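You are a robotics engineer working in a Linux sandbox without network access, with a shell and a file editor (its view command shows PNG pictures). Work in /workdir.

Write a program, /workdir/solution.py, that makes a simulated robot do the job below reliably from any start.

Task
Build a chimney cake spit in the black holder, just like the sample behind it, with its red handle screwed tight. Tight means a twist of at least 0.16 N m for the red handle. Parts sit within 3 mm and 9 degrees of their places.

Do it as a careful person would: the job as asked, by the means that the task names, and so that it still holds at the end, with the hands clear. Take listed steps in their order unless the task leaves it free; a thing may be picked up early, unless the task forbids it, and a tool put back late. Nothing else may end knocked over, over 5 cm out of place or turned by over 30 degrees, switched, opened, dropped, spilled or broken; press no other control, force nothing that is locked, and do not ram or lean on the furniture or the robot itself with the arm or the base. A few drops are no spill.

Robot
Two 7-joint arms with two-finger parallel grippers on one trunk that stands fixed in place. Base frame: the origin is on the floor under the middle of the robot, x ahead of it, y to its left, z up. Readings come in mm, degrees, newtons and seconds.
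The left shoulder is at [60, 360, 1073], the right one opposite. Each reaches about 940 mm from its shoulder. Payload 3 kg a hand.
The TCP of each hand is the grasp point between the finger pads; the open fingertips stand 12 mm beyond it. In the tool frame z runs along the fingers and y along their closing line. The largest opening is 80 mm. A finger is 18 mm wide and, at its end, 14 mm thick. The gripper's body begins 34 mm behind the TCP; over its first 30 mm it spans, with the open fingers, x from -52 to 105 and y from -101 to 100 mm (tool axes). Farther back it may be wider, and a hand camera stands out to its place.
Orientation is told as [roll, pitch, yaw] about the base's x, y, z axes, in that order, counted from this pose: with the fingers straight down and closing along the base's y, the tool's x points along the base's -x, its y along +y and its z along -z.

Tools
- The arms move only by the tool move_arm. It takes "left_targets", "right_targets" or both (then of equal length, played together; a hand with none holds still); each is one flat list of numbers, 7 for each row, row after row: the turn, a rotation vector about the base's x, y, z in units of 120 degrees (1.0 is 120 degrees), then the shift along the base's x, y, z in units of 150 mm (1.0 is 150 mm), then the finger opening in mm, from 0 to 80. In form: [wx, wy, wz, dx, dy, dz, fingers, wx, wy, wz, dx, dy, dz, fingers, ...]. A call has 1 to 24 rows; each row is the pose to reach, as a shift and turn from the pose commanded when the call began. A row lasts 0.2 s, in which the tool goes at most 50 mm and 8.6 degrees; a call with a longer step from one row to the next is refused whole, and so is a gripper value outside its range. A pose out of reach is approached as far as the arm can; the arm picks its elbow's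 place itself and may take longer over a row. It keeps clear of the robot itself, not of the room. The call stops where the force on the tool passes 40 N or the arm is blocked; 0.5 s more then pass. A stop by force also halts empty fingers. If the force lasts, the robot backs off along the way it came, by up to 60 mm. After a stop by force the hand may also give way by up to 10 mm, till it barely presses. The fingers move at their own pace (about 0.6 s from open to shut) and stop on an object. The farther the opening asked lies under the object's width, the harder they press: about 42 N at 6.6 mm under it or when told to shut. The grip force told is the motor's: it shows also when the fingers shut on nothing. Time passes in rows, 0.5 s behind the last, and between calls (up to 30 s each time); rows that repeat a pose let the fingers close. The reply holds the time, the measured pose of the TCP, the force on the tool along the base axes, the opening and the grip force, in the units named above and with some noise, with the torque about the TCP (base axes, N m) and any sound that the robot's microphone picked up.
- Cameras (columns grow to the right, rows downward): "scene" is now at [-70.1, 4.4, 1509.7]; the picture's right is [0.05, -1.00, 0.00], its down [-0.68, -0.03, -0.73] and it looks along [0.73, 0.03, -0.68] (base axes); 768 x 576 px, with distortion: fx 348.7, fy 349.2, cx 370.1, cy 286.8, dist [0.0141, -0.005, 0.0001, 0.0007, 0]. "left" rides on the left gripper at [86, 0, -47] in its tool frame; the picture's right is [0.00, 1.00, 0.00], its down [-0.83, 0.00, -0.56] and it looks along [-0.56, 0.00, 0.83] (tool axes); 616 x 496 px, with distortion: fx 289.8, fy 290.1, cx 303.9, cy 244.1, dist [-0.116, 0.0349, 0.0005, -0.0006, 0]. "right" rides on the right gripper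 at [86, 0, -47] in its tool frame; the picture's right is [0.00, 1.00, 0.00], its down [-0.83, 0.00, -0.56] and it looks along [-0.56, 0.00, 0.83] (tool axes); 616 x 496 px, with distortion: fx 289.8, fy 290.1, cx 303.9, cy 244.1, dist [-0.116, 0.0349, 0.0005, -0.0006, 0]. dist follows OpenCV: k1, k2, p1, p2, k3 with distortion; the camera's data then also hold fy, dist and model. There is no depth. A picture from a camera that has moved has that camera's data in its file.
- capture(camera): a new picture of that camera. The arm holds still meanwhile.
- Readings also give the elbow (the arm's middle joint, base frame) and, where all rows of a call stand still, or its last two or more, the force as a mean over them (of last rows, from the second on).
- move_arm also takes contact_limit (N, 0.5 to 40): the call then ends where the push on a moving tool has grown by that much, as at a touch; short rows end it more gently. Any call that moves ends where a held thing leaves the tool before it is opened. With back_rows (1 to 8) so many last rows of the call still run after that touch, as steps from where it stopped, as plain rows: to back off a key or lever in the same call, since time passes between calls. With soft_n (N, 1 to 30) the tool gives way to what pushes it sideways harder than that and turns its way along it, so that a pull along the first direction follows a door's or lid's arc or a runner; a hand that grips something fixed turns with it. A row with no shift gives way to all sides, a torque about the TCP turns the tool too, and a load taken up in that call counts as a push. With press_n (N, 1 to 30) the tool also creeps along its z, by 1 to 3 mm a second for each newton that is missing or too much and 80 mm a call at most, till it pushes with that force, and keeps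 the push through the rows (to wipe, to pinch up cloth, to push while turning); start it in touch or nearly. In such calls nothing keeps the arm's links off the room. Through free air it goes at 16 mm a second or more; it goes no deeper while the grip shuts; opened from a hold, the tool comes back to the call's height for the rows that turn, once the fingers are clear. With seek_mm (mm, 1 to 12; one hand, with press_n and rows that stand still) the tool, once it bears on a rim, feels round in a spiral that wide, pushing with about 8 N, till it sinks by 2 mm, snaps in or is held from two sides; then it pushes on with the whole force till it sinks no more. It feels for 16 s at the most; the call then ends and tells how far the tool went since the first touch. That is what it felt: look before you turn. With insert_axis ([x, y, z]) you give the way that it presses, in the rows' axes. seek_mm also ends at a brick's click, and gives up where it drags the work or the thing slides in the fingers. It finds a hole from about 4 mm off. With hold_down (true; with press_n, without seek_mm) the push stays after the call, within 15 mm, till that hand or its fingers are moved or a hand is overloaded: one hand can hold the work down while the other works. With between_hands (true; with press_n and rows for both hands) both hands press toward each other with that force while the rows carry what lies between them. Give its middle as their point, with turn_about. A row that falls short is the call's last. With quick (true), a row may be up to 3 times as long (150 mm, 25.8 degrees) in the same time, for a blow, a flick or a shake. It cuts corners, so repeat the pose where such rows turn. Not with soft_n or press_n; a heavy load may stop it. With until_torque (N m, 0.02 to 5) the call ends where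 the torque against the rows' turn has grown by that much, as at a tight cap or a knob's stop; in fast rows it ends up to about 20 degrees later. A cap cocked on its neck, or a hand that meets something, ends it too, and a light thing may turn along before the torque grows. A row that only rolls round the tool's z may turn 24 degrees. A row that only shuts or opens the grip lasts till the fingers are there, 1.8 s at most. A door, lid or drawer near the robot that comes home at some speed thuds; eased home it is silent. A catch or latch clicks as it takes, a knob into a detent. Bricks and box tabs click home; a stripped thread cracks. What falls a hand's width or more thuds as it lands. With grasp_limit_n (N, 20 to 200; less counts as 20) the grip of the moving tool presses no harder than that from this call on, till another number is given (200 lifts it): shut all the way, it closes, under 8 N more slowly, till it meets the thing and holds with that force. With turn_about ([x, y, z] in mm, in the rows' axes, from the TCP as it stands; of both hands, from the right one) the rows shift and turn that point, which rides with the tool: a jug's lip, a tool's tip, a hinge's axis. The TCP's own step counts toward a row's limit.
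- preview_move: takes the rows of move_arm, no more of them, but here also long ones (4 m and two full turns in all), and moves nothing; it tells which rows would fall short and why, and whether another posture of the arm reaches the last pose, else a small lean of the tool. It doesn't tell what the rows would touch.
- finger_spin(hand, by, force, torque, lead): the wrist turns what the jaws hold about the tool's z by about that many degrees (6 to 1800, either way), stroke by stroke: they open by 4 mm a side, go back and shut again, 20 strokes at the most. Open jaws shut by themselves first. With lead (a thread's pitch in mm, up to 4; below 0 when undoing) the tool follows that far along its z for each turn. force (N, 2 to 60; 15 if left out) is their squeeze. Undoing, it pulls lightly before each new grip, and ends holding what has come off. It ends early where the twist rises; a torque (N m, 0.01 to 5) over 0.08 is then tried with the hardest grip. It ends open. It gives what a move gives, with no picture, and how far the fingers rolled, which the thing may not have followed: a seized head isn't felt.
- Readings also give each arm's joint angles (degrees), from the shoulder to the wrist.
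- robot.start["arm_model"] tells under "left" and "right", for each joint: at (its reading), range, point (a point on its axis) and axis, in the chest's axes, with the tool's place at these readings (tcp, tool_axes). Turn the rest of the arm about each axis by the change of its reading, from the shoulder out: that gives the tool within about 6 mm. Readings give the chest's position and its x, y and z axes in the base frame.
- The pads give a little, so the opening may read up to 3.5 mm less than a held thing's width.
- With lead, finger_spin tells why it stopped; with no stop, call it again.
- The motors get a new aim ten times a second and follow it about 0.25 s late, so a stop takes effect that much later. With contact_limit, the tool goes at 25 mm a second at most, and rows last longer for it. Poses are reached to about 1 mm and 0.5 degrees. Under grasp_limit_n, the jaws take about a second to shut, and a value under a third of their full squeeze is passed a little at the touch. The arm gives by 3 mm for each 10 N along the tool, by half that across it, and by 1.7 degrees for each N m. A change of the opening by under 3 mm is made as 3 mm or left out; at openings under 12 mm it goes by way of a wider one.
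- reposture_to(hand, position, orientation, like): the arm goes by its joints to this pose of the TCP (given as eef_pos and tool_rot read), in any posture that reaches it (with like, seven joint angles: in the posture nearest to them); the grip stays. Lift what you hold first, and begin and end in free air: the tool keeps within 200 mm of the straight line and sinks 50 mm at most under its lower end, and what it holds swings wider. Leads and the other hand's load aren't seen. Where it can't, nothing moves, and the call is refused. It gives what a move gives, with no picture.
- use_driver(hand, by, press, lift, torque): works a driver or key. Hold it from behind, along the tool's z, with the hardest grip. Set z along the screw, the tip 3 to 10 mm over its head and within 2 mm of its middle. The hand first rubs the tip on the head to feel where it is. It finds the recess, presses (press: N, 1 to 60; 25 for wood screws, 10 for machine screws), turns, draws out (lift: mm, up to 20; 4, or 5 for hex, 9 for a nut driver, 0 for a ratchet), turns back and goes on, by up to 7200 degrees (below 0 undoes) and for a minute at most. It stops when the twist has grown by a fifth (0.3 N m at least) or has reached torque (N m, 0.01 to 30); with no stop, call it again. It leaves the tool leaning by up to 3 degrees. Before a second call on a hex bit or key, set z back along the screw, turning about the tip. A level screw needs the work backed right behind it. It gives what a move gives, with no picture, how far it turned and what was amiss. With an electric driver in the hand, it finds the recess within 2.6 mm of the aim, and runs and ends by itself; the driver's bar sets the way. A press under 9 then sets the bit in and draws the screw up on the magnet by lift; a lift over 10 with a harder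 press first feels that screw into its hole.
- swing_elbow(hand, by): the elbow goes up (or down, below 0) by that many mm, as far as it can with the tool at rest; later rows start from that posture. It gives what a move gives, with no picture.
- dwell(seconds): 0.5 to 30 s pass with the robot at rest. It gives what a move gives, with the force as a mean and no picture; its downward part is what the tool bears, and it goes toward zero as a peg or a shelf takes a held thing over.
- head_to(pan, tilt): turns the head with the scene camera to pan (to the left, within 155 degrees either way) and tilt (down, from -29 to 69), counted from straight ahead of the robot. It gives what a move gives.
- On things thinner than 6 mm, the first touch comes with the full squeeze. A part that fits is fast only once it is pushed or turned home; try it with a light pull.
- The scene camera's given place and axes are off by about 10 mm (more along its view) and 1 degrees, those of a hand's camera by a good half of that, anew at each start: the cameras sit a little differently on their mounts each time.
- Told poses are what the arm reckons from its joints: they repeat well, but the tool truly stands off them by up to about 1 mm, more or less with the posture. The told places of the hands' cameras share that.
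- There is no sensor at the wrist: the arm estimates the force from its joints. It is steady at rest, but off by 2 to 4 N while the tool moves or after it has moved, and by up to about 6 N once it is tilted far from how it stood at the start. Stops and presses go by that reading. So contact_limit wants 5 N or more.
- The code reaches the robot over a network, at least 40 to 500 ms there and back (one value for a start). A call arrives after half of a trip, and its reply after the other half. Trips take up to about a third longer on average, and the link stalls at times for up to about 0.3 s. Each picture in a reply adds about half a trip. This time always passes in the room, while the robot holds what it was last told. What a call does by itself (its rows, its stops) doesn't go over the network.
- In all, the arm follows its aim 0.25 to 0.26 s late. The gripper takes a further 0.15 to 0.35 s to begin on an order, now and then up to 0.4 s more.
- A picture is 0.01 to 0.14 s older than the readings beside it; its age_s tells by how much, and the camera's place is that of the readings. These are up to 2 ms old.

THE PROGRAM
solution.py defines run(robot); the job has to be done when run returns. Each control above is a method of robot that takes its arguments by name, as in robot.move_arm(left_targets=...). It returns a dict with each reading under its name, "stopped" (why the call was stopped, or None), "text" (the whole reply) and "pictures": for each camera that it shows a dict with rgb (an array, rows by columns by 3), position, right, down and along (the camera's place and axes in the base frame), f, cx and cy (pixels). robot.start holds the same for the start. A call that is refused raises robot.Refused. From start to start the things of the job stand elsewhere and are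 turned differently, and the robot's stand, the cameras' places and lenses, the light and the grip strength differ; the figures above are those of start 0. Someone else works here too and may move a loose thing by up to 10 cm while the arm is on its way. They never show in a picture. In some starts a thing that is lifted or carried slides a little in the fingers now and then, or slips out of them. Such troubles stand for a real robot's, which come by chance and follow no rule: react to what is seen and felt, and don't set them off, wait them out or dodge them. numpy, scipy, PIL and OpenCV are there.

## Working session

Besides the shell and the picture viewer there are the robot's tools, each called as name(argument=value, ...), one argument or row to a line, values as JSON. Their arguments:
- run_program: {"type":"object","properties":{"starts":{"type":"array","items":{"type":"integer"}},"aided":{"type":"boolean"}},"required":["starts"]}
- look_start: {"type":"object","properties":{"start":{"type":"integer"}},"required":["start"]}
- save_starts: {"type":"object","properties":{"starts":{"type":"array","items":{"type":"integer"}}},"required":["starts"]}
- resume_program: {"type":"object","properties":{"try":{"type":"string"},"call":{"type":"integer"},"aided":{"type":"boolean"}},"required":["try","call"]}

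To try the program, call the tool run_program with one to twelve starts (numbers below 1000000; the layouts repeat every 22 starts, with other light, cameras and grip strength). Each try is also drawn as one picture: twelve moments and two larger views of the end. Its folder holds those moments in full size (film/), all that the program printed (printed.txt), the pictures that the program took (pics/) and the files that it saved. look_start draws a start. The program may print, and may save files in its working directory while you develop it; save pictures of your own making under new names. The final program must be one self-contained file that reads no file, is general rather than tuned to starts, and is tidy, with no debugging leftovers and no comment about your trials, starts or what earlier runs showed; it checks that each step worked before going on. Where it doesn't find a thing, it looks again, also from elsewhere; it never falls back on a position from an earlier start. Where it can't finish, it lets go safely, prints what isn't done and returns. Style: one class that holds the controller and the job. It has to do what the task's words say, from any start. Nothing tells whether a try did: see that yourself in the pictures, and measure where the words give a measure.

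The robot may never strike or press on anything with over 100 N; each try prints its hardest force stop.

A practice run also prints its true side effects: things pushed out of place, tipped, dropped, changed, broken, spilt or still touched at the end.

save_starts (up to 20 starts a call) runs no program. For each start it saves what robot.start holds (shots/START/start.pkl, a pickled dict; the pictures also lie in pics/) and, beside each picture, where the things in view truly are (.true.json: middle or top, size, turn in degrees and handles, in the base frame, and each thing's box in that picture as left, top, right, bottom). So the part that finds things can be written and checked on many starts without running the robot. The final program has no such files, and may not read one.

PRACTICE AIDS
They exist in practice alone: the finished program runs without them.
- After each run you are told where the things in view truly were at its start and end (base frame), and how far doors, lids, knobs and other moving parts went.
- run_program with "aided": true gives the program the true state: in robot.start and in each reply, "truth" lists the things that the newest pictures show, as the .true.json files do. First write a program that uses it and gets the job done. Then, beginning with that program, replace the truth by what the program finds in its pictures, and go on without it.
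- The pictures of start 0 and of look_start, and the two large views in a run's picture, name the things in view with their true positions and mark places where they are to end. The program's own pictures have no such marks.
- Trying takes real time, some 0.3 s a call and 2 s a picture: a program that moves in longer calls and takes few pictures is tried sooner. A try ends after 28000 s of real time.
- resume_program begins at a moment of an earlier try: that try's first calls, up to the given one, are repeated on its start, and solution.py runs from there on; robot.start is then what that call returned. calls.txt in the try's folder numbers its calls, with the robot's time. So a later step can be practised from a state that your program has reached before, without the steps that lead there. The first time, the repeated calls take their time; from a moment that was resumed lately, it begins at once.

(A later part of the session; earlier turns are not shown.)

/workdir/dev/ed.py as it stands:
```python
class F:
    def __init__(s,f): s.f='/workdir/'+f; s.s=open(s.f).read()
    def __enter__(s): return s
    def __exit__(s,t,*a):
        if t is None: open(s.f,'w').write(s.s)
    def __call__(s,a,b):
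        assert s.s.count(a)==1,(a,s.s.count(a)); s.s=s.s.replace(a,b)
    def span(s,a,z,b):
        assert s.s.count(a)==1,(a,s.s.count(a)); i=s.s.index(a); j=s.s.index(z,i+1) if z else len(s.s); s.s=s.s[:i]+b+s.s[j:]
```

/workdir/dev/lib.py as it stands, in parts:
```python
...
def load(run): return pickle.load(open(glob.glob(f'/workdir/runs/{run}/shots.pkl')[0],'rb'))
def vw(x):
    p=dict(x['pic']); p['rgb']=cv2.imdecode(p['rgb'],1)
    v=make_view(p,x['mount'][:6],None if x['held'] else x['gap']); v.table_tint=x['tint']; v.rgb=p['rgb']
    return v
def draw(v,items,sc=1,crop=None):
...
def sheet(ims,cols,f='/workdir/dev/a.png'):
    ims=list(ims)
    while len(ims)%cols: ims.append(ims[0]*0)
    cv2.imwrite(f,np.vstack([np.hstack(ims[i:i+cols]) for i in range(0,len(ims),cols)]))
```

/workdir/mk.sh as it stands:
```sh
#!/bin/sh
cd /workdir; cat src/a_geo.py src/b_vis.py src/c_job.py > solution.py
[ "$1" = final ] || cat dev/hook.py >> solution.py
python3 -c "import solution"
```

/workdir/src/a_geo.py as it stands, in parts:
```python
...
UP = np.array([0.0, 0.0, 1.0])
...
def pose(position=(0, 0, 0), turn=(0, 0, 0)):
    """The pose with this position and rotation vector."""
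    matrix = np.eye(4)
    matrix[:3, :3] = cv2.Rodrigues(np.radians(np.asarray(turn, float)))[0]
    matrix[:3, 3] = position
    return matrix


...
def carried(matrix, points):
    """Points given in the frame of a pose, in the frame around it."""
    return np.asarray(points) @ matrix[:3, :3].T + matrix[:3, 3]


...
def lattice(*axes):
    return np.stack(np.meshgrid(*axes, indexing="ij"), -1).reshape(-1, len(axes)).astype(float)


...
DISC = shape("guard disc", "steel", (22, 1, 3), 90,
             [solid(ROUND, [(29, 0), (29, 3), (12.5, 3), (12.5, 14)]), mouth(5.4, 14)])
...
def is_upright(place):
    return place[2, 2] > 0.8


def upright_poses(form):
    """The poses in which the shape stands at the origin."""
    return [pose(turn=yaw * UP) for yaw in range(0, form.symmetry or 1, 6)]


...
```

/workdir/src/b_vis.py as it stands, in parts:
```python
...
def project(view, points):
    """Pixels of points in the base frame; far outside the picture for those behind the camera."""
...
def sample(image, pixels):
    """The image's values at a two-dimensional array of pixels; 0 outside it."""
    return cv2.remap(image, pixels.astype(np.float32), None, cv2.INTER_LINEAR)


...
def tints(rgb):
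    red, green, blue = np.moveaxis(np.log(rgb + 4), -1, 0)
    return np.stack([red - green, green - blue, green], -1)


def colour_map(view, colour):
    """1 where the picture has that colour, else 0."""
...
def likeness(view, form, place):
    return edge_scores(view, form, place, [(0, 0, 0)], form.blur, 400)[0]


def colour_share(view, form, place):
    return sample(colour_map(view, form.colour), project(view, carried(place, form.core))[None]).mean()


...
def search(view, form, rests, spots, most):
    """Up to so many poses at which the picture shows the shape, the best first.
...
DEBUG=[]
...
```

```bash
cd /workdir && sed -n '421,$p' src/c_job.py
```

```text
    def plan_aside(self, thing):
        """Plans to lay a fallen part down where, and how, a hand can take it up for the spit. None if nothing will do."""
        form, cloud, best = thing.form, self.obstacles(thing), None
        centre, final = middle(form, thing.place), self.grips(thing)[0][0]
        point = carried(thing.place, final[:3, 3])
        for hand, yaw, lean in itertools.product(SIDES, (0, 180), (0, 12, 25, -12, -25, -40)):
            grip = np.linalg.inv(thing.place) @ tool_pose(point, bearing(thing.place[:, 2]) + yaw, lean)
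            cost = self.pick_cost(hand, thing, grip, cloud)
            for x, y, turn in lattice((600, 660, 720), np.arange(120, 400, 65) * SIDES[hand], range(0, 360, 30)):
                if cost < (best.cost - 5 if best else np.inf):
                    aside = Record(form=form, place=pose((x, y, centre[2]), turn * UP) @ shifted(thing.place, -centre))
                    outline = carried(aside.place, np.outer(np.linspace(0, form.height, 8), UP))
                    if outline[:, 0].min() > 565 and np.linalg.norm(outline[:, None] - cloud, axis=2).min() > 45:
                        total = cost + self.pick_cost(hand, aside, grip, cloud) + self.pick_cost(hand, aside, final, cloud)
                        if total < (best.cost if best else np.inf):
                            best = Record(cost=total, thing=thing, hand=hand, grip=grip, turn=0, aside=aside.place)
        return best

    # --- handling

    def is_holding(self):
        return self.held is not None and abs(self.gap() - GRIPS[self.held.form.name].width) < 5

    def close_look(self, thing):
        """A thing that the hand stands over, measured exactly; None if it is no longer as it was."""
        view, form = self.look(), thing.form
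        self.things = [other for other in self.things if other is not thing]
        self.take_stock(view, None if is_upright(thing.place) else form)
        for now in self.known(form):
            if now.view is view and np.linalg.norm(middle(form, now.place) - middle(form, thing.place)) < 10:
                alike = [now.place @ pose(turn=yaw * UP) for yaw in range(0, 360, form.symmetry or 1)]
                place = min(alike, key=lambda trial: np.linalg.norm(trial - thing.place))
                now.place = fit([view], form, place, (1, 1, 0, 0, 0, 0), pose(place[:3, 3]), (3, 2))
                if np.linalg.norm(difference(thing.place, now.place)[1]) < 12:
                    return now
        return None

    def take(self, plan):
        """Takes the planned thing up. Returns False if it has been moved meanwhile."""
        form, spec = plan.thing.form, GRIPS[plan.thing.form.name]
        self.use(plan.hand)
        self.opening[self.hand] = spec.opening
        self.travel(self.approach(plan.thing, plan.thing.place @ plan.grip)[0], settle=3)
        thing = self.close_look(plan.thing)
        if thing is None or self.clearance(thing.place @ plan.grip, spec.opening, self.obstacles(thing)) < 2:
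            return False
        grasp = thing.place @ plan.grip
        hover, near = self.approach(thing, grasp)
        self.move(near, step=25, settle=1)
        if self.feel(grasp) < 2:
            self.set_fingers(0)
            self.held = Record(form=form, in_tool=between_pads(np.linalg.inv(self.tool()) @ thing.place),
                               home=thing.place, turn=plan.turn, engaged=False)
        if not self.is_holding():
            self.held = None
            self.set_fingers(spec.opening)
            self.move(near, hover, step=25, settle=2)
            self.close_look(thing)
            return False
        self.things = [other for other in self.things if other is not thing]
        self.move(shifted(grasp, 55 * UP), step=10)
        return True

    def pick(self, form, seat):
        """Gets such a part from the table into the hand, held as the spit needs it."""
        for _ in range(7):
            self.find(form)
            plan = self.plan(self.known(form), seat)
            for thing in self.known(form):
                if plan is None and not is_upright(thing.place):
                    plan = self.plan_aside(thing)
            if plan is None:
                self.things = [thing for thing in self.things if thing.form is not form]
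                raise RuntimeError(f"no hand can get at the {form.name}")
            if self.take(plan):
                if plan.aside is None:
                    return
                self.set_down(plan.aside)
        raise RuntimeError(f"the {form.name} could not be taken up")

    def release(self):
        """Lets go and backs off."""
        self.set_fingers(GRIPS[self.held.form.name].opening)
        self.held = None
        tool = self.aim[self.hand]
        back = 50 * np.clip(lean_of(tool) / 20, 0, 1) * heading(yaw_of(tool))
        self.move(tool_pose(tool[:3, 3] + 45 * UP - back, yaw_of(tool), min(lean_of(tool), 38)), step=15)

    def set_down(self, place):
        """Puts the held part down at that pose."""
        tool = place @ np.linalg.inv(self.held.in_tool)
        self.travel(shifted(tool, 50 * UP), settle=2)
        self.feel(tool, step=3)
        self.release()

    def holding_at(self, height, offset=(0, 0, 0)):
        """The tool's pose that puts the held part at this height on the spindle's axis."""
        place = self.spindle_place() @ pose(height * UP, self.held.turn * UP)
        return shifted(place, offset) @ np.linalg.inv(self.held.in_tool)

    def engage(self, rim, pitch):
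        """Brings the held part over its counterpart and feels for the way in, on a grid of that pitch.

        rim is the part's height when the two just touch. Returns the offset at which it went in.
        """
        self.travel(self.holding_at(rim + 35), settle=3)
        ahead, unsure = heading(yaw_of(self.aim[self.hand])), True
        grid = sorted(lattice(range(-4, 5), range(-3, 4)), key=lambda cell: np.hypot(cell[0], 1.4 * cell[1]))
        for count, cell in enumerate(grid[:33], 1):
            offset = pitch * (cell[0] * ahead + cell[1] * np.cross(UP, ahead))
            if unsure:
                self.sense_grip()
                self.move(self.holding_at(rim + 20, offset), step=15)
                if self.feel(self.holding_at(rim + 3, offset), step=3, limit=7) > 1:
                    self.move(self.holding_at(rim + 35, offset), step=15, settle=3)
                    continue
            self.move_exactly(self.holding_at(rim + 3, offset))
            left = self.feel(self.holding_at(rim - 6, offset), step=1, limit=6)
            if left < 2:
                self.held.engaged = True
                return offset
            unsure = count % 7 == 0 or left > 8
            self.move(self.holding_at(rim + (30 if unsure else 3), offset), step=15, settle=3 * unsure)
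        raise RuntimeError(f"the {self.held.form.name} did not go on")

    def pass_taper(self, height, offset):
        """Lowers the engaged part to that height, turning it to and fro where its square hole catches."""
        turn = self.held.turn
        for twist in (0, 10, -10, 20, -20, 30, -30, 40, -40):
            self.held.turn = turn + twist
            goal = self.holding_at(height, offset)
            if twist:
                self.move(shifted(self.aim[self.hand], 5 * UP))
                self.move(shifted(goal, (self.aim[self.hand][2, 3] - goal[2, 3]) * UP), turn_step=4)
            if height + self.feel(goal, step=3) < TAPER - 4:
                return
        raise RuntimeError(f"the {self.held.form.name} does not pass the taper")

    def guide_down(self, seat):
        """Leads the threaded part down to its seat, or as far as there is room for the hand."""
        form, tool = self.held.form, self.aim[self.hand]
        part = tool @ self.held.in_tool
        way = part[2, 3] - self.spindle_place()[2, 3] - seat
        if way < 3:
            return
        # The spindle keeps the part level while the lightly shut pads swivel on it.
        top = max(tool[2, 3] - part[2, 3] - form.height, -5)
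        pivot = pose(within(tool, tool[:3, 3] - (top + 13) / 2 * UP))
        self.move(tool @ pivot @ pose(turn=(0, lean_of(tool) - GUIDE_LEAN, 0)) @ np.linalg.inv(pivot),
                  turn_step=3, grasp_limit_n=20)
        low, cloud = self.aim[self.hand], self.obstacles(spit=False)
        for _ in range(int(way)):
            lower = shifted(low, -UP)
            if self.headroom(lower) < 3 or self.clearance(lower, GRIPS[form.name].opening, cloud) < 6:
                break
            low = lower
        for limit in (8, 14, 20):
            if self.feel(low, limit=limit) < 12:
                break

    def put_on(self, form, seat):
        """Takes the held part to its place on the holder and lets go of it."""
        if form is SPINDLE:
            self.feel(self.holding_at(seat - 1, self.engage(STUB, 0.9)), step=3)
        elif form is HANDLE:
            self.feel(self.holding_at(seat + 4, self.engage(SPINDLE.height, 3.0)), step=1, limit=6)
        else:
            offset = self.engage(SPINDLE.height, 2.0)
            grip_height = np.linalg.inv(self.held.in_tool)[2, 3]
            self.pass_taper(max(SPINDLE.height - 22 - grip_height, seat), offset)
            self.guide_down(seat)
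        self.release()

    def roll(self, angle, turn_step=20, sink=0.0, **options):
        """Turns the hand about its fingers' direction. Returns why it stopped, or None."""
        start, count = self.aim[self.hand], int(abs(angle) / turn_step) + 1
        way = [start @ pose(share * sink * UP, share * angle * UP) for share in np.arange(1, count + 1) / count]
        return self.play(way, **options)

    def screw(self, seat):
        """Turns the handle home from above, stroke by stroke, until it withstands the twist."""
        spindle, spec = self.spindle_place(), GRIPS[HANDLE.name]
        over = tool_pose(spindle[:3, 3] + (seat + 53) * UP, outward(self.hand, spindle), 1.5)
        leaning = tool_pose(over[:3, 3], yaw_of(over), 25)
        self.opening[self.hand] = spec.opening
        self.travel(leaning @ pose(-65 * UP))
        self.move(leaning, over, step=20)

        def stroke(begin, angle, depth, force, **options):
            first = shifted(over, -depth * UP) @ pose(turn=begin * UP)
            self.roll(wrapped(yaw_of(self.aim[self.hand]) - yaw_of(over)) + begin)
            self.move(first, settle=1)
            self.set_fingers(0, force)
            if abs(self.gap() - spec.width) > 5:
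                raise RuntimeError("the handle is not between the fingers")
            stopped = self.roll(angle, **options)
            if stopped and "torque" not in stopped:
                raise RuntimeError(stopped)
            return stopped

        for count in range(14):
            depth = min(0.5 * count, 4)
            if stroke(-90, 170, depth, 25, sink=0.5, until_torque=0.25):
                self.set_fingers(spec.opening)
                if stroke(-20, 40, depth, 36, turn_step=2, until_torque=0.4):
                    self.roll(-6, turn_step=2)  # takes the spindle back to the middle of its play in the holder
                    self.set_fingers(spec.opening)
                    self.move(over, leaning, leaning @ pose(-65 * UP), step=20)
                    return
            self.set_fingers(spec.opening)
        raise RuntimeError("the handle does not get tight")

    def let_go_safely(self):
        """After a setback: frees the hand without dropping anything, and lifts it."""
        if self.is_holding() and self.held.engaged:
            self.release()
        elif self.is_holding():
            self.move(shifted(self.aim[self.hand], 15 * UP), step=10)
            self.set_down(self.held.home)
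        else:
            self.held = None
            self.set_fingers(max(self.opening[self.hand], 55))
            self.robot.dwell(seconds=2)

    # --- the job

    def prepare(self):
        """Gets a first view of the table, and has each hand measure the holder."""
        self.use("right")
        for hand in SIDES:
            self.survey(hand)
        self.find(HOLDER)
        for hand in ("right", "left"):
            self.use(hand)
            self.calibrate()
            self.survey(hand)

    def install(self, form, seat):
        """Gets one part into its place and checks that it is there; tries again after a setback."""
        lift = None
        for _ in range(7):
            fast = form is not HANDLE
            try:
                if lift is None:
                    self.pick(form, seat)
                    self.put_on(form, seat)
                elif form is HANDLE:
                    self.screw(seat)
                    fast = True
            except RuntimeError as setback:
                print(f"Setback with the {form.name}: {setback}")
                self.let_go_safely()
            if lift is None:
                self.built.append((form, seat))
            lift = self.height_over_seat(form, seat)
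            if lift is None:
                self.built.pop()
            self.survey(self.hand, fallen=form if lift is None else None)
            if lift is not None and lift < 2.5 and fast:
                return
        raise RuntimeError(f"the {form.name} could not be put in its place")

    def build(self):
        self.prepare()
        for form, seat in [(SPINDLE, 0), *zip(STACK, SEATS)]:
            self.install(form, seat)
        self.park()


def run(robot):
    SpitBuilder(robot).build()
```

```bash
cd /workdir && python3 - <<'E'
exec(open('dev/ed.py').read())
with F('src/b_vis.py') as f:
    f('''    """The pose turned about its axis so that the square hole is as the picture shows it."""
''','''    """The pose turned about its axis so that a square hole in the top is as the picture shows it."""
    if not (form.solids[-1].flat and is_upright(place)):
        return place
''')
E
./mk.sh; ls runs | tail -3
```

```text
021_start6
021_start7
021_start8
```

run_program(
  starts=[0,4,6,9],
  aided=true,
)

```text
start 0: the program ran to its end; ended at 514 s after 275 calls; force stops 0; side effects: none; picture: runs/022_start0/film.png
truly, at the start (base frame, mm): square spindle middle [877.0, -105.0, 852.0], turned -75.0 degrees; brass cog middle [677.0, 128.0, 749.0], turned -91.0 degrees; wooden roller middle [776.0, 144.0, 771.0], turned -106.0 degrees; guard disc middle [723.0, -177.0, 747.0], turned -41.0 degrees; wooden roller middle [803.0, 225.0, 771.0], turned -124.0 degrees; guard disc middle [708.0, 265.0, 747.0], turned -126.0 degrees; red handle middle [645.0, -254.0, 777.0], turned -97.0 degrees
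truly, at the end (base frame, mm): square spindle middle [770.0, -1.0, 856.0], turned -91.0 degrees; brass cog middle [770.0, -1.0, 788.0], turned -87.0 degrees; wooden roller middle [770.0, -1.0, 904.0], turned -92.0 degrees; guard disc middle [770.0, -1.0, 942.0], turned -4.0 degrees; wooden roller middle [770.0, 0.0, 828.0], turned -93.0 degrees; guard disc middle [770.0, -1.0, 866.0], turned -93.0 degrees; red handle middle [770.0, -1.0, 987.0], turned -77.0 degrees
104.7 !! pecked square spindle [0.9 0. 0. ]
323.6 !! slid 0.50 0.15 slide [ 0.7 -0. 2. ] [-0. -0.1 -0.1] guar at [770.4 -0.3 996.8] err [-0.7 -0.4 0.8] yaw -5 tilt 0/1 NOM [-0.4 -0.1 2.9] yaw -6 tilt 0/1
359.0 !! ERROR stopped in row 6 (right hand): the held thing left the tool; the commanded pose is now the measured one in install:red handle>pick:red handle>take:rec
370.8 !! not on spit red handle None -0.00 0.0
clock 514.1 feels 37

start 4: the program ran to its end; ended at 927 s after 482 calls; force stops 0; side effects: none; picture: runs/022_start4/film.png
truly, at the start (base frame, mm): square spindle middle [847.0, -123.0, 852.0], turned -85.0 degrees; brass cog middle [716.0, 65.0, 749.0], turned -73.0 degrees; wooden roller middle [782.0, 175.0, 771.0], turned -50.0 degrees; guard disc middle [678.0, -30.0, 747.0], turned -45.0 degrees; wooden roller middle [755.0, 276.0, 771.0], turned -148.0 degrees; guard disc middle [671.0, 165.0, 747.0], turned -107.0 degrees; red handle middle [619.0, -247.0, 777.0], turned -74.0 degrees; sample spit middle [995.0, 148.0, 886.0], turned -54.0 degrees; spindle block middle [847.0, -123.0, 755.0], turned -85.0 degrees
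truly, at the end (base frame, mm): square spindle middle [770.0, 0.0, 856.0], turned -89.0 degrees; brass cog middle [770.0, -1.0, 788.0], turned -89.0 degrees; wooden roller middle [770.0, 0.0, 904.0], turned -85.0 degrees; guard disc middle [678.0, -30.0, 747.0], turned -45.0 degrees; wooden roller middle [771.0, -1.0, 828.0], turned -89.0 degrees; guard disc middle [771.0, 0.0, 866.0], turned -90.0 degrees; red handle middle [619.0, -247.0, 777.0], turned -74.0 degrees; spindle block middle [847.0, -123.0, 755.0], turned -85.0 degrees
226.8 !! ERROR stopped in row 5 (left hand): the held thing left the tool; the commanded pose is now the measured one in install:guard disc>put_on:guard disc>engage:215.00>travel:[ 770.2 -0.4
238.1 !! not on spit guard disc None 0.08 0.0
304.8 !! ERROR stopped in row 4 (left hand): the held thing left the tool; the commanded pose is now the measured one in install:wooden roller>put_on:wooden roller>engage:215.00>travel:[ 770.1 -0.5
316.2 !! not on spit wooden roller None 0.02 0.16666667
324.6 !! no plan
324.6 !! fallen plan_aside left cost 12.5 [770. 205.4 765.1] y-90 l25 turn 0
362.7 !! fallen plan left cost 7.6 [600.6 390.8 765.1] y90 l34 turn 0
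375.5 !! ERROR stopped in row 6 (left hand): the held thing left the tool; the commanded pose is now the measured one in install:wooden roller>pick:wooden roller>take:rec
389.5 !! not on spit wooden roller None 0.05 0.083333336
392.7 !! fallen plan left cost 7.8 [654.2 400.9 765.1] y95 l34 turn 0
468.2 !! take failed guard disc
476.2 !! take failed guard disc
clock 926.7 feels 34

start 6: the program ran to its end; ended at 578 s after 254 calls; force stops 0; side effects: none; picture: runs/022_start6/film.png
truly, at the start (base frame, mm): square spindle middle [809.0, -239.0, 852.0], turned -102.0 degrees; brass cog middle [684.0, 16.0, 749.0], turned -89.0 degrees; wooden roller middle [836.0, 159.0, 771.0], turned -60.0 degrees; guard disc middle [691.0, -194.0, 747.0], turned -29.0 degrees; wooden roller middle [743.0, 293.0, 771.0], turned -152.0 degrees; guard disc middle [620.0, 253.0, 747.0], turned -125.0 degrees; red handle middle [644.0, -305.0, 777.0], turned -103.0 degrees; spindle block middle [809.0, -239.0, 755.0], turned -102.0 degrees; sample spit middle [937.0, 70.0, 886.0], turned -88.0 degrees
truly, at the end (base frame, mm): square spindle middle [770.0, 0.0, 856.0], turned -91.0 degrees; brass cog middle [770.0, -1.0, 788.0], turned -90.0 degrees; wooden roller middle [771.0, -1.0, 904.0], turned -91.0 degrees; guard disc middle [770.0, -1.0, 942.0], turned 1.0 degrees; wooden roller middle [771.0, -1.0, 828.0], turned 179.0 degrees; guard disc middle [771.0, -1.0, 866.0], turned 179.0 degrees; red handle middle [770.0, 0.0, 987.0], turned -81.0 degrees
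120.5 !! pecked square spindle [-0.9 -0. 0. ]
157.5 !! slid 0.29 0.01 slide [-7.2 -0. 2.9] [-0.1 8.6 -0.2] bras at [773. -0.7 999.5] err [-1.6 0.1 -0.6] yaw 10 tilt 9/0 NOM [-6.8 1. -0.4] yaw 10 tilt 0/0
178.0 !! text ['heard: thud']
178.0 !! ERROR stopped in row 5 (left hand): the held thing left the tool; the commanded pose is now the measured one in install:brass cog>put_on:brass cog>guide_down:30.00
361.5 !! take failed guard disc
clock 577.8 feels 34

start 9: the program ran to its end; ended at 513 s after 271 calls; force stops 0; side effects: none; picture: runs/022_start9/film.png
truly, at the start (base frame, mm): square spindle middle [871.0, -186.0, 852.0], turned -54.0 degrees; brass cog middle [710.0, 116.0, 749.0], turned -52.0 degrees; wooden roller middle [830.0, 154.0, 771.0], turned -59.0 degrees; guard disc middle [723.0, -177.0, 747.0], turned -78.0 degrees; wooden roller middle [750.0, 297.0, 771.0], turned -84.0 degrees; guard disc middle [699.0, 215.0, 747.0], turned -85.0 degrees; red handle middle [739.0, -263.0, 777.0], turned -89.0 degrees; wooden lid middle [675.0, -970.0, 753.0], turned -90.0 degrees
truly, at the end (base frame, mm): square spindle middle [770.0, 0.0, 856.0], turned -1.0 degrees; brass cog middle [770.0, 0.0, 788.0], turned -94.0 degrees; wooden roller middle [771.0, -1.0, 904.0], turned -92.0 degrees; guard disc middle [770.0, 0.0, 942.0], turned -87.0 degrees; wooden roller middle [770.0, 0.0, 828.0], turned -91.0 degrees; guard disc middle [771.0, 0.0, 866.0], turned -92.0 degrees; red handle middle [770.0, 0.0, 987.0], turned -65.0 degrees
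314.7 !! take failed guard disc
clock 513.0 feels 36
```

```bash
cd /workdir && awk '$1>=440 && $1<560' runs/022_start4/log.txt | cut -c1-210 | head -70; grep '!!' runs/022_start4/log.txt | tail -n +13 | cut -c1-150 | uniq -c -f1 | head -30
```

```text
 440.9    feel left [769.5  -0.4 942.3] y20 l56
 442.4     stop stopped in row 4 (left hand): the force on the tool changed by as much as was asked; the commanded pose now lies on the  [769.8  -0.2 986.5] y20 l56 [-3.5, -1.0, 2.9] [-0.12, -0.13, 0.02]
 442.4      -> feel 44.16
 446.1    feel left [769.5  -0.2 942.3] y-20 l56
 450.1      -> feel 0.00
 450.1   guide_down left 124.00
 451.5    feel left [769.5  -0.1 913.3] y-20 l57
 453.4      -> feel 0.00
 453.4   release left
 456.0  height_over_seat left wooden roller 124.00
 456.0   travel left [711.6  29.3 995.4] y-27 l25
 457.5   pic 49 [-18  38  52 100 -48  36  28]
 457.5    -> seat wooden roller 0.38 0.70 1.0
 457.5  survey left left
 457.5   travel left [ 610.   160.  1060.1] y0 l8
 459.6   pic 50 [-46   9  69 118 -14  52  30]
 459.6     stock blac[770   0] samp[998 147] spin[ 846 -123] guar[677 -31] red [ 618 -248]
 464.9 install left guard disc 186.00
 464.9  pick left guard disc 186.00
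 464.9   plan left guard disc 186.00
 464.9     -> left cost 7.0 [677.2 -30.8 758.4] y16 l20 turn 0
 464.9   take left rec
 464.9    travel left [657.5 -36.6 874.8] y16 l20
 468.2    close_look left guard disc
 468.2     pic 51 [ 37  38  -2  97 -26  35  72]
 468.2       stock blac[770   0] samp[998 147] spin[ 848 -123] guar[673 -30] red [ 618 -248]
 468.2      -> moved None
 468.2   !! take failed guard disc
 468.2   plan left guard disc 186.00
 468.2     -> right cost 6.8 [673.2 -30.4 758.4] y30 l20 turn 0
 468.2   take left rec
 468.2    travel left [ 440.   470.  1070.1] y0 l0
 472.6    travel right [655.4 -40.6 874.8] y30 l20
 476.2    close_look right guard disc
 476.2     pic 52 [ 37  31  -8 114  14  16 -12]
 476.2       stock blac[770   0] samp[998 147] spin[ 847 -124] red [ 618 -248]
 476.2      -> moved None
 476.2   !! take failed guard disc
 476.2   survey right right 610 160 0 guard disc
 476.2    travel right [ 610.  -160.  1060.1] y0 l8
 479.1    pic 53 [ 45   4 -25 118  -1  51  21]
 479.1      stock blac[770   0] samp[998 147] spin[ 846 -124] guar[677 -31] red [ 618 -248]
 482.9   plan right guard disc 186.00
 482.9     -> right cost 7.2 [676.6 -30.8 758.4] y5 l20 turn 90
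 482.9   take right rec
 482.9    travel right [656.2 -32.6 874.8] y5 l20
 485.9    close_look right guard disc
 485.9     pic 54 [ 37  32  -8 111 -12  20  37]
 485.9       stock blac[770   0] samp[998 147] spin[ 840 -124] red [ 618 -248]
 485.9      -> moved None
 485.9   !! take failed guard disc
 485.9   survey right right 610 160 0 guard disc
 485.9    travel right [ 610.  -160.  1060.1] y0 l8
 488.9    pic 55 [ 27   3  -7 118  -3  51  22]
 488.9      stock blac[770   0] samp[998 147] spin[ 846 -124] guar[677 -31] red [ 618 -248]
 488.9   plan right guard disc 186.00
 488.9     -> right cost 7.3 [676.6 -30.6 758.4] y5 l20 turn 90
 488.9   take right rec
 488.9    travel right [656.1 -32.3 874.8] y5 l20
 492.9    close_look right guard disc
 492.9     pic 56 [ 38  32  -9 111 -12  19  36]
 492.9       stock blac[770   0] samp[998 147] spin[ 841 -125] red [ 618 -248]
 492.9      -> moved None
 492.9   !! take failed guard disc
 492.9   survey right right 610 160 0 guard disc
 492.9    travel right [ 610.  -160.  1060.1] y0 l8
 495.8    pic 57 [ 28   3  -7 118  -3  51  22]
 495.8      stock blac[770   0] samp[998 147] spin[ 846 -123] guar[677 -30] red [ 618 -248]
 495.8   plan right guard disc 186.00
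 495.8     -> right cost 7.3 [676.9 -30.4 758.4] y5 l20 turn 90
      5  485.9   !! take failed guard disc
      1  514.9   !! ERROR the guard disc could not be taken up in install:guard disc>pick:guard disc
      1  526.8  !! not on spit guard disc None -0.01 0.20369466
      7  534.3   !! take failed guard disc
      1  580.9   !! ERROR the guard disc could not be taken up in install:guard disc>pick:guard disc
      1  592.8  !! not on spit guard disc None 0.04 0.16666667
      7  600.1   !! take failed guard disc
      1  644.8   !! ERROR the guard disc could not be taken up in install:guard disc>pick:guard disc
      1  656.5  !! not on spit guard disc None 0.13 0.083333336
      7  663.8   !! take failed guard disc
      1  709.9   !! ERROR the guard disc could not be taken up in install:guard disc>pick:guard disc
      1  721.6  !! not on spit guard disc None 0.08 0.16666667
      7  728.6   !! take failed guard disc
      1  774.9   !! ERROR the guard disc could not be taken up in install:guard disc>pick:guard disc
      1  786.6  !! not on spit guard disc None 0.03 0.16666667
      7  793.1   !! take failed guard disc
      1  839.5   !! ERROR the guard disc could not be taken up in install:guard disc>pick:guard disc
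      1  851.3  !! not on spit guard disc None 0.00 0.11368815
      7  858.7   !! take failed guard disc
      1  904.0   !! ERROR the guard disc could not be taken up in install:guard disc>pick:guard disc
      1  915.8  !! not on spit guard disc None 0.05 0.16666667
      1  918.2  !! ERROR the guard disc could not be put in its place in install:guard disc
      1  926.7 !! after [('woode', [770.0, 0.0, 904.0], 180)]
```

View /workdir/runs/022_start4/film.png

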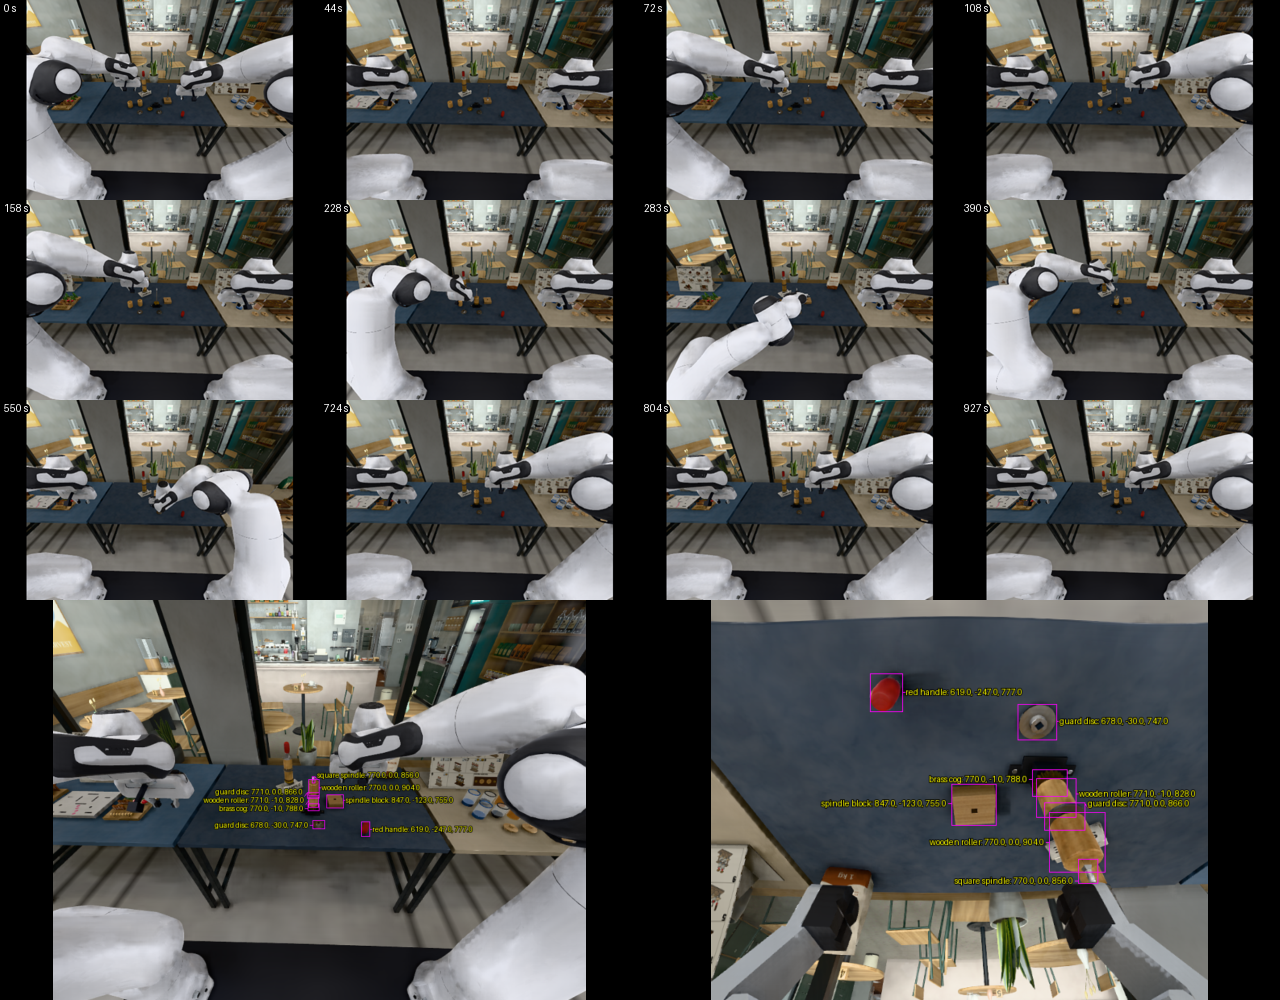

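```bash
cd /workdir && cat dev/lib.py; cat dev/t8.py
```

```text
import pickle,time,sys,glob,json
exec(open('/workdir/src/a_geo.py').read()+open('/workdir/src/b_vis.py').read()+open('/workdir/src/c_job.py').read())
np.set_printoptions(precision=2,suppress=True,linewidth=170)
FORMS={f.name:f for f in (COG,ROLLER,DISC,HANDLE,SPINDLE,BLOCK,HOLDER,SAMPLE)}
def load(run): return pickle.load(open(glob.glob(f'/workdir/runs/{run}/shots.pkl')[0],'rb'))
def vw(x):
    p=dict(x['pic']); p['rgb']=cv2.imdecode(p['rgb'],1)
    v=make_view(p,x['mount'][:6],None if x['held'] else x['gap']); v.table_tint=x['tint']; v.rgb=p['rgb']
    return v
def draw(v,items,sc=1,crop=None):
    im=cv2.resize(np.ascontiguousarray(v.rgb[...,::-1]),None,fx=sc,fy=sc,interpolation=cv2.INTER_CUBIC)
    for i,(form,pl) in enumerate(items):
        P,_=contour(form,within(pl,camera_pose(v)[:3,3]),500)
        uv=(project(v,carried(pl,P))+.5)*sc-.5
        for u in np.rint(uv).astype(int):
            if 0<=u[0]<im.shape[1] and 0<=u[1]<im.shape[0]: im[u[1],u[0]]=[(0,255,0),(255,0,255),(255,255,0)][i%3]
    if crop:
        c=(uv.min(0)+uv.max(0))/2; im=cv2.getRectSubPix(im,(crop,crop),tuple(np.rint(c)+.5*(crop%2==0)))
    return im
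def sheet(ims,cols,f='/workdir/dev/a.png'):
    ims=list(ims)
    while len(ims)%cols: ims.append(ims[0]*0)
    cv2.imwrite(f,np.vstack([np.hstack(ims[i:i+cols]) for i in range(0,len(ims),cols)]))
exec(open('dev/lib.py').read())
import collections
P=collections.defaultdict(list);N=collections.defaultdict(list);T=collections.defaultdict(list)
spots=lattice(np.arange(520, 1120, 3), np.arange(-480, 480, 3), [740])
for run in sys.argv[1:]:
    for i,x in enumerate(load(run)):
        if x['tag'][-1].split(':')[0] not in('survey','close_look'): continue
        v=vw(x)
        for f in (COG,DISC,ROLLER,HANDLE,BLOCK,SAMPLE):
            if f is SAMPLE and x['built']: continue
            if f is COG and len(x['built'])>1: continue
            t=time.time(); search(v,f,upright_poses(f),spots,2); T[f.name].append(time.time()-t); F=DEBUG[-1][1]
            tr=[t for t in x['truth'] if t['name']==f.name and t['foot_top_z'][0]<742]
            for t in tr:
                p=pose([*t['centre'][:2],740],t['yaw']*UP)
                if in_sight(v,f,p)>(.9 if f is not SAMPLE else .5): P[f.name].append((max([a for a,b in F if np.linalg.norm(b-p[:2,3])<8]+[0]),run,i))
                if f is BLOCK and in_sight(v,f,p)>.9:
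                    q=fit([v],SPINDLE,shifted(p,5*UP),(1,1,0,0,0,0),reaches=(3,2))
                    (N if x['built'] else P)['spindle'].append((round(likeness(v,SPINDLE,q),2),run,i))
            for a,b in F:
                if all(np.linalg.norm(b-t['centre'][:2])>8 for t in tr) and (f is SAMPLE or in_sight(v,f,pose([*b,740]))>.9): N[f.name].append((a,run,i,b))
fm=lambda L:' '.join('%.2f(%s#%d%s)'%(l[0],l[1].replace('_start','s'),l[2],l[3] if len(l)>3 else '') for l in L)
for k in P: print(k,len(P[k]),'t %.2f'%np.mean(T[k] or [0]),'med %.2f'%np.median([p[0] for p in P[k]]),'\n  POS',fm(sorted(P[k])[:6]),'\n  NEG',fm(sorted(N[k],key=lambda n:-n[0])[:5]))
```

```bash
cd /workdir && cat > dev/t9.py <<'E'
exec(open('dev/lib.py').read())
S=load('022_start4'); ims=[]
spots=lattice(np.arange(520, 1120, 3), np.arange(-480, 480, 3), [740])
for i in (51,52):
    v=vw(S[i]); r=search(v,DISC,upright_poses(DISC),spots,1); print(DEBUG[-1])
    p=pose((678,-30,740),-45*UP); print(likeness(v,DISC,p),colour_share(v,DISC,p), tints(sample(v.image,project(v,carried(p,DISC.core))[None]))[0].T-v.table_tint[:,None])
    ims+= [draw(v,[(DISC,q) for q in r]), cv2.cvtColor((colour_map(v,'steel')*255).astype(np.uint8),cv2.COLOR_GRAY2BGR)]
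sheet(ims,2)
E
python3 dev/t9.py
```

```text
('guard disc', [(np.float64(0.51), array([673., -30.])), (np.float64(0.29), array([1092.,  199.])), (np.float64(0.27), array([ 985., -131.]))])
0.8446925563584863 0.5833333 [[0.31 0.36 0.36 0.35 0.33 0.28 0.25 0.21 0.23 0.23 0.27 0.29]
 [0.47 0.61 0.58 0.56 0.51 0.37 0.31 0.24 0.26 0.28 0.37 0.4 ]
 [0.25 0.18 0.31 0.2  0.13 0.29 0.36 0.46 0.45 0.44 0.35 0.33]]
('guard disc', [(np.float64(0.45), array([673., -33.])), (np.float64(0.25), array([1066.,  245.])), (np.float64(0.32), array([926., 153.]))])
0.8041797347992482 0.5 [[ 0.36  0.41  0.37  0.32  0.31  0.22  0.21  0.19  0.21  0.23  0.29  0.33]
 [ 0.56  0.73  0.67  0.43  0.48  0.32  0.3   0.25  0.23  0.27  0.38  0.48]
 [ 0.24  0.06  0.03  0.22 -0.15  0.13  0.21  0.27  0.42  0.43  0.37  0.3 ]]
```

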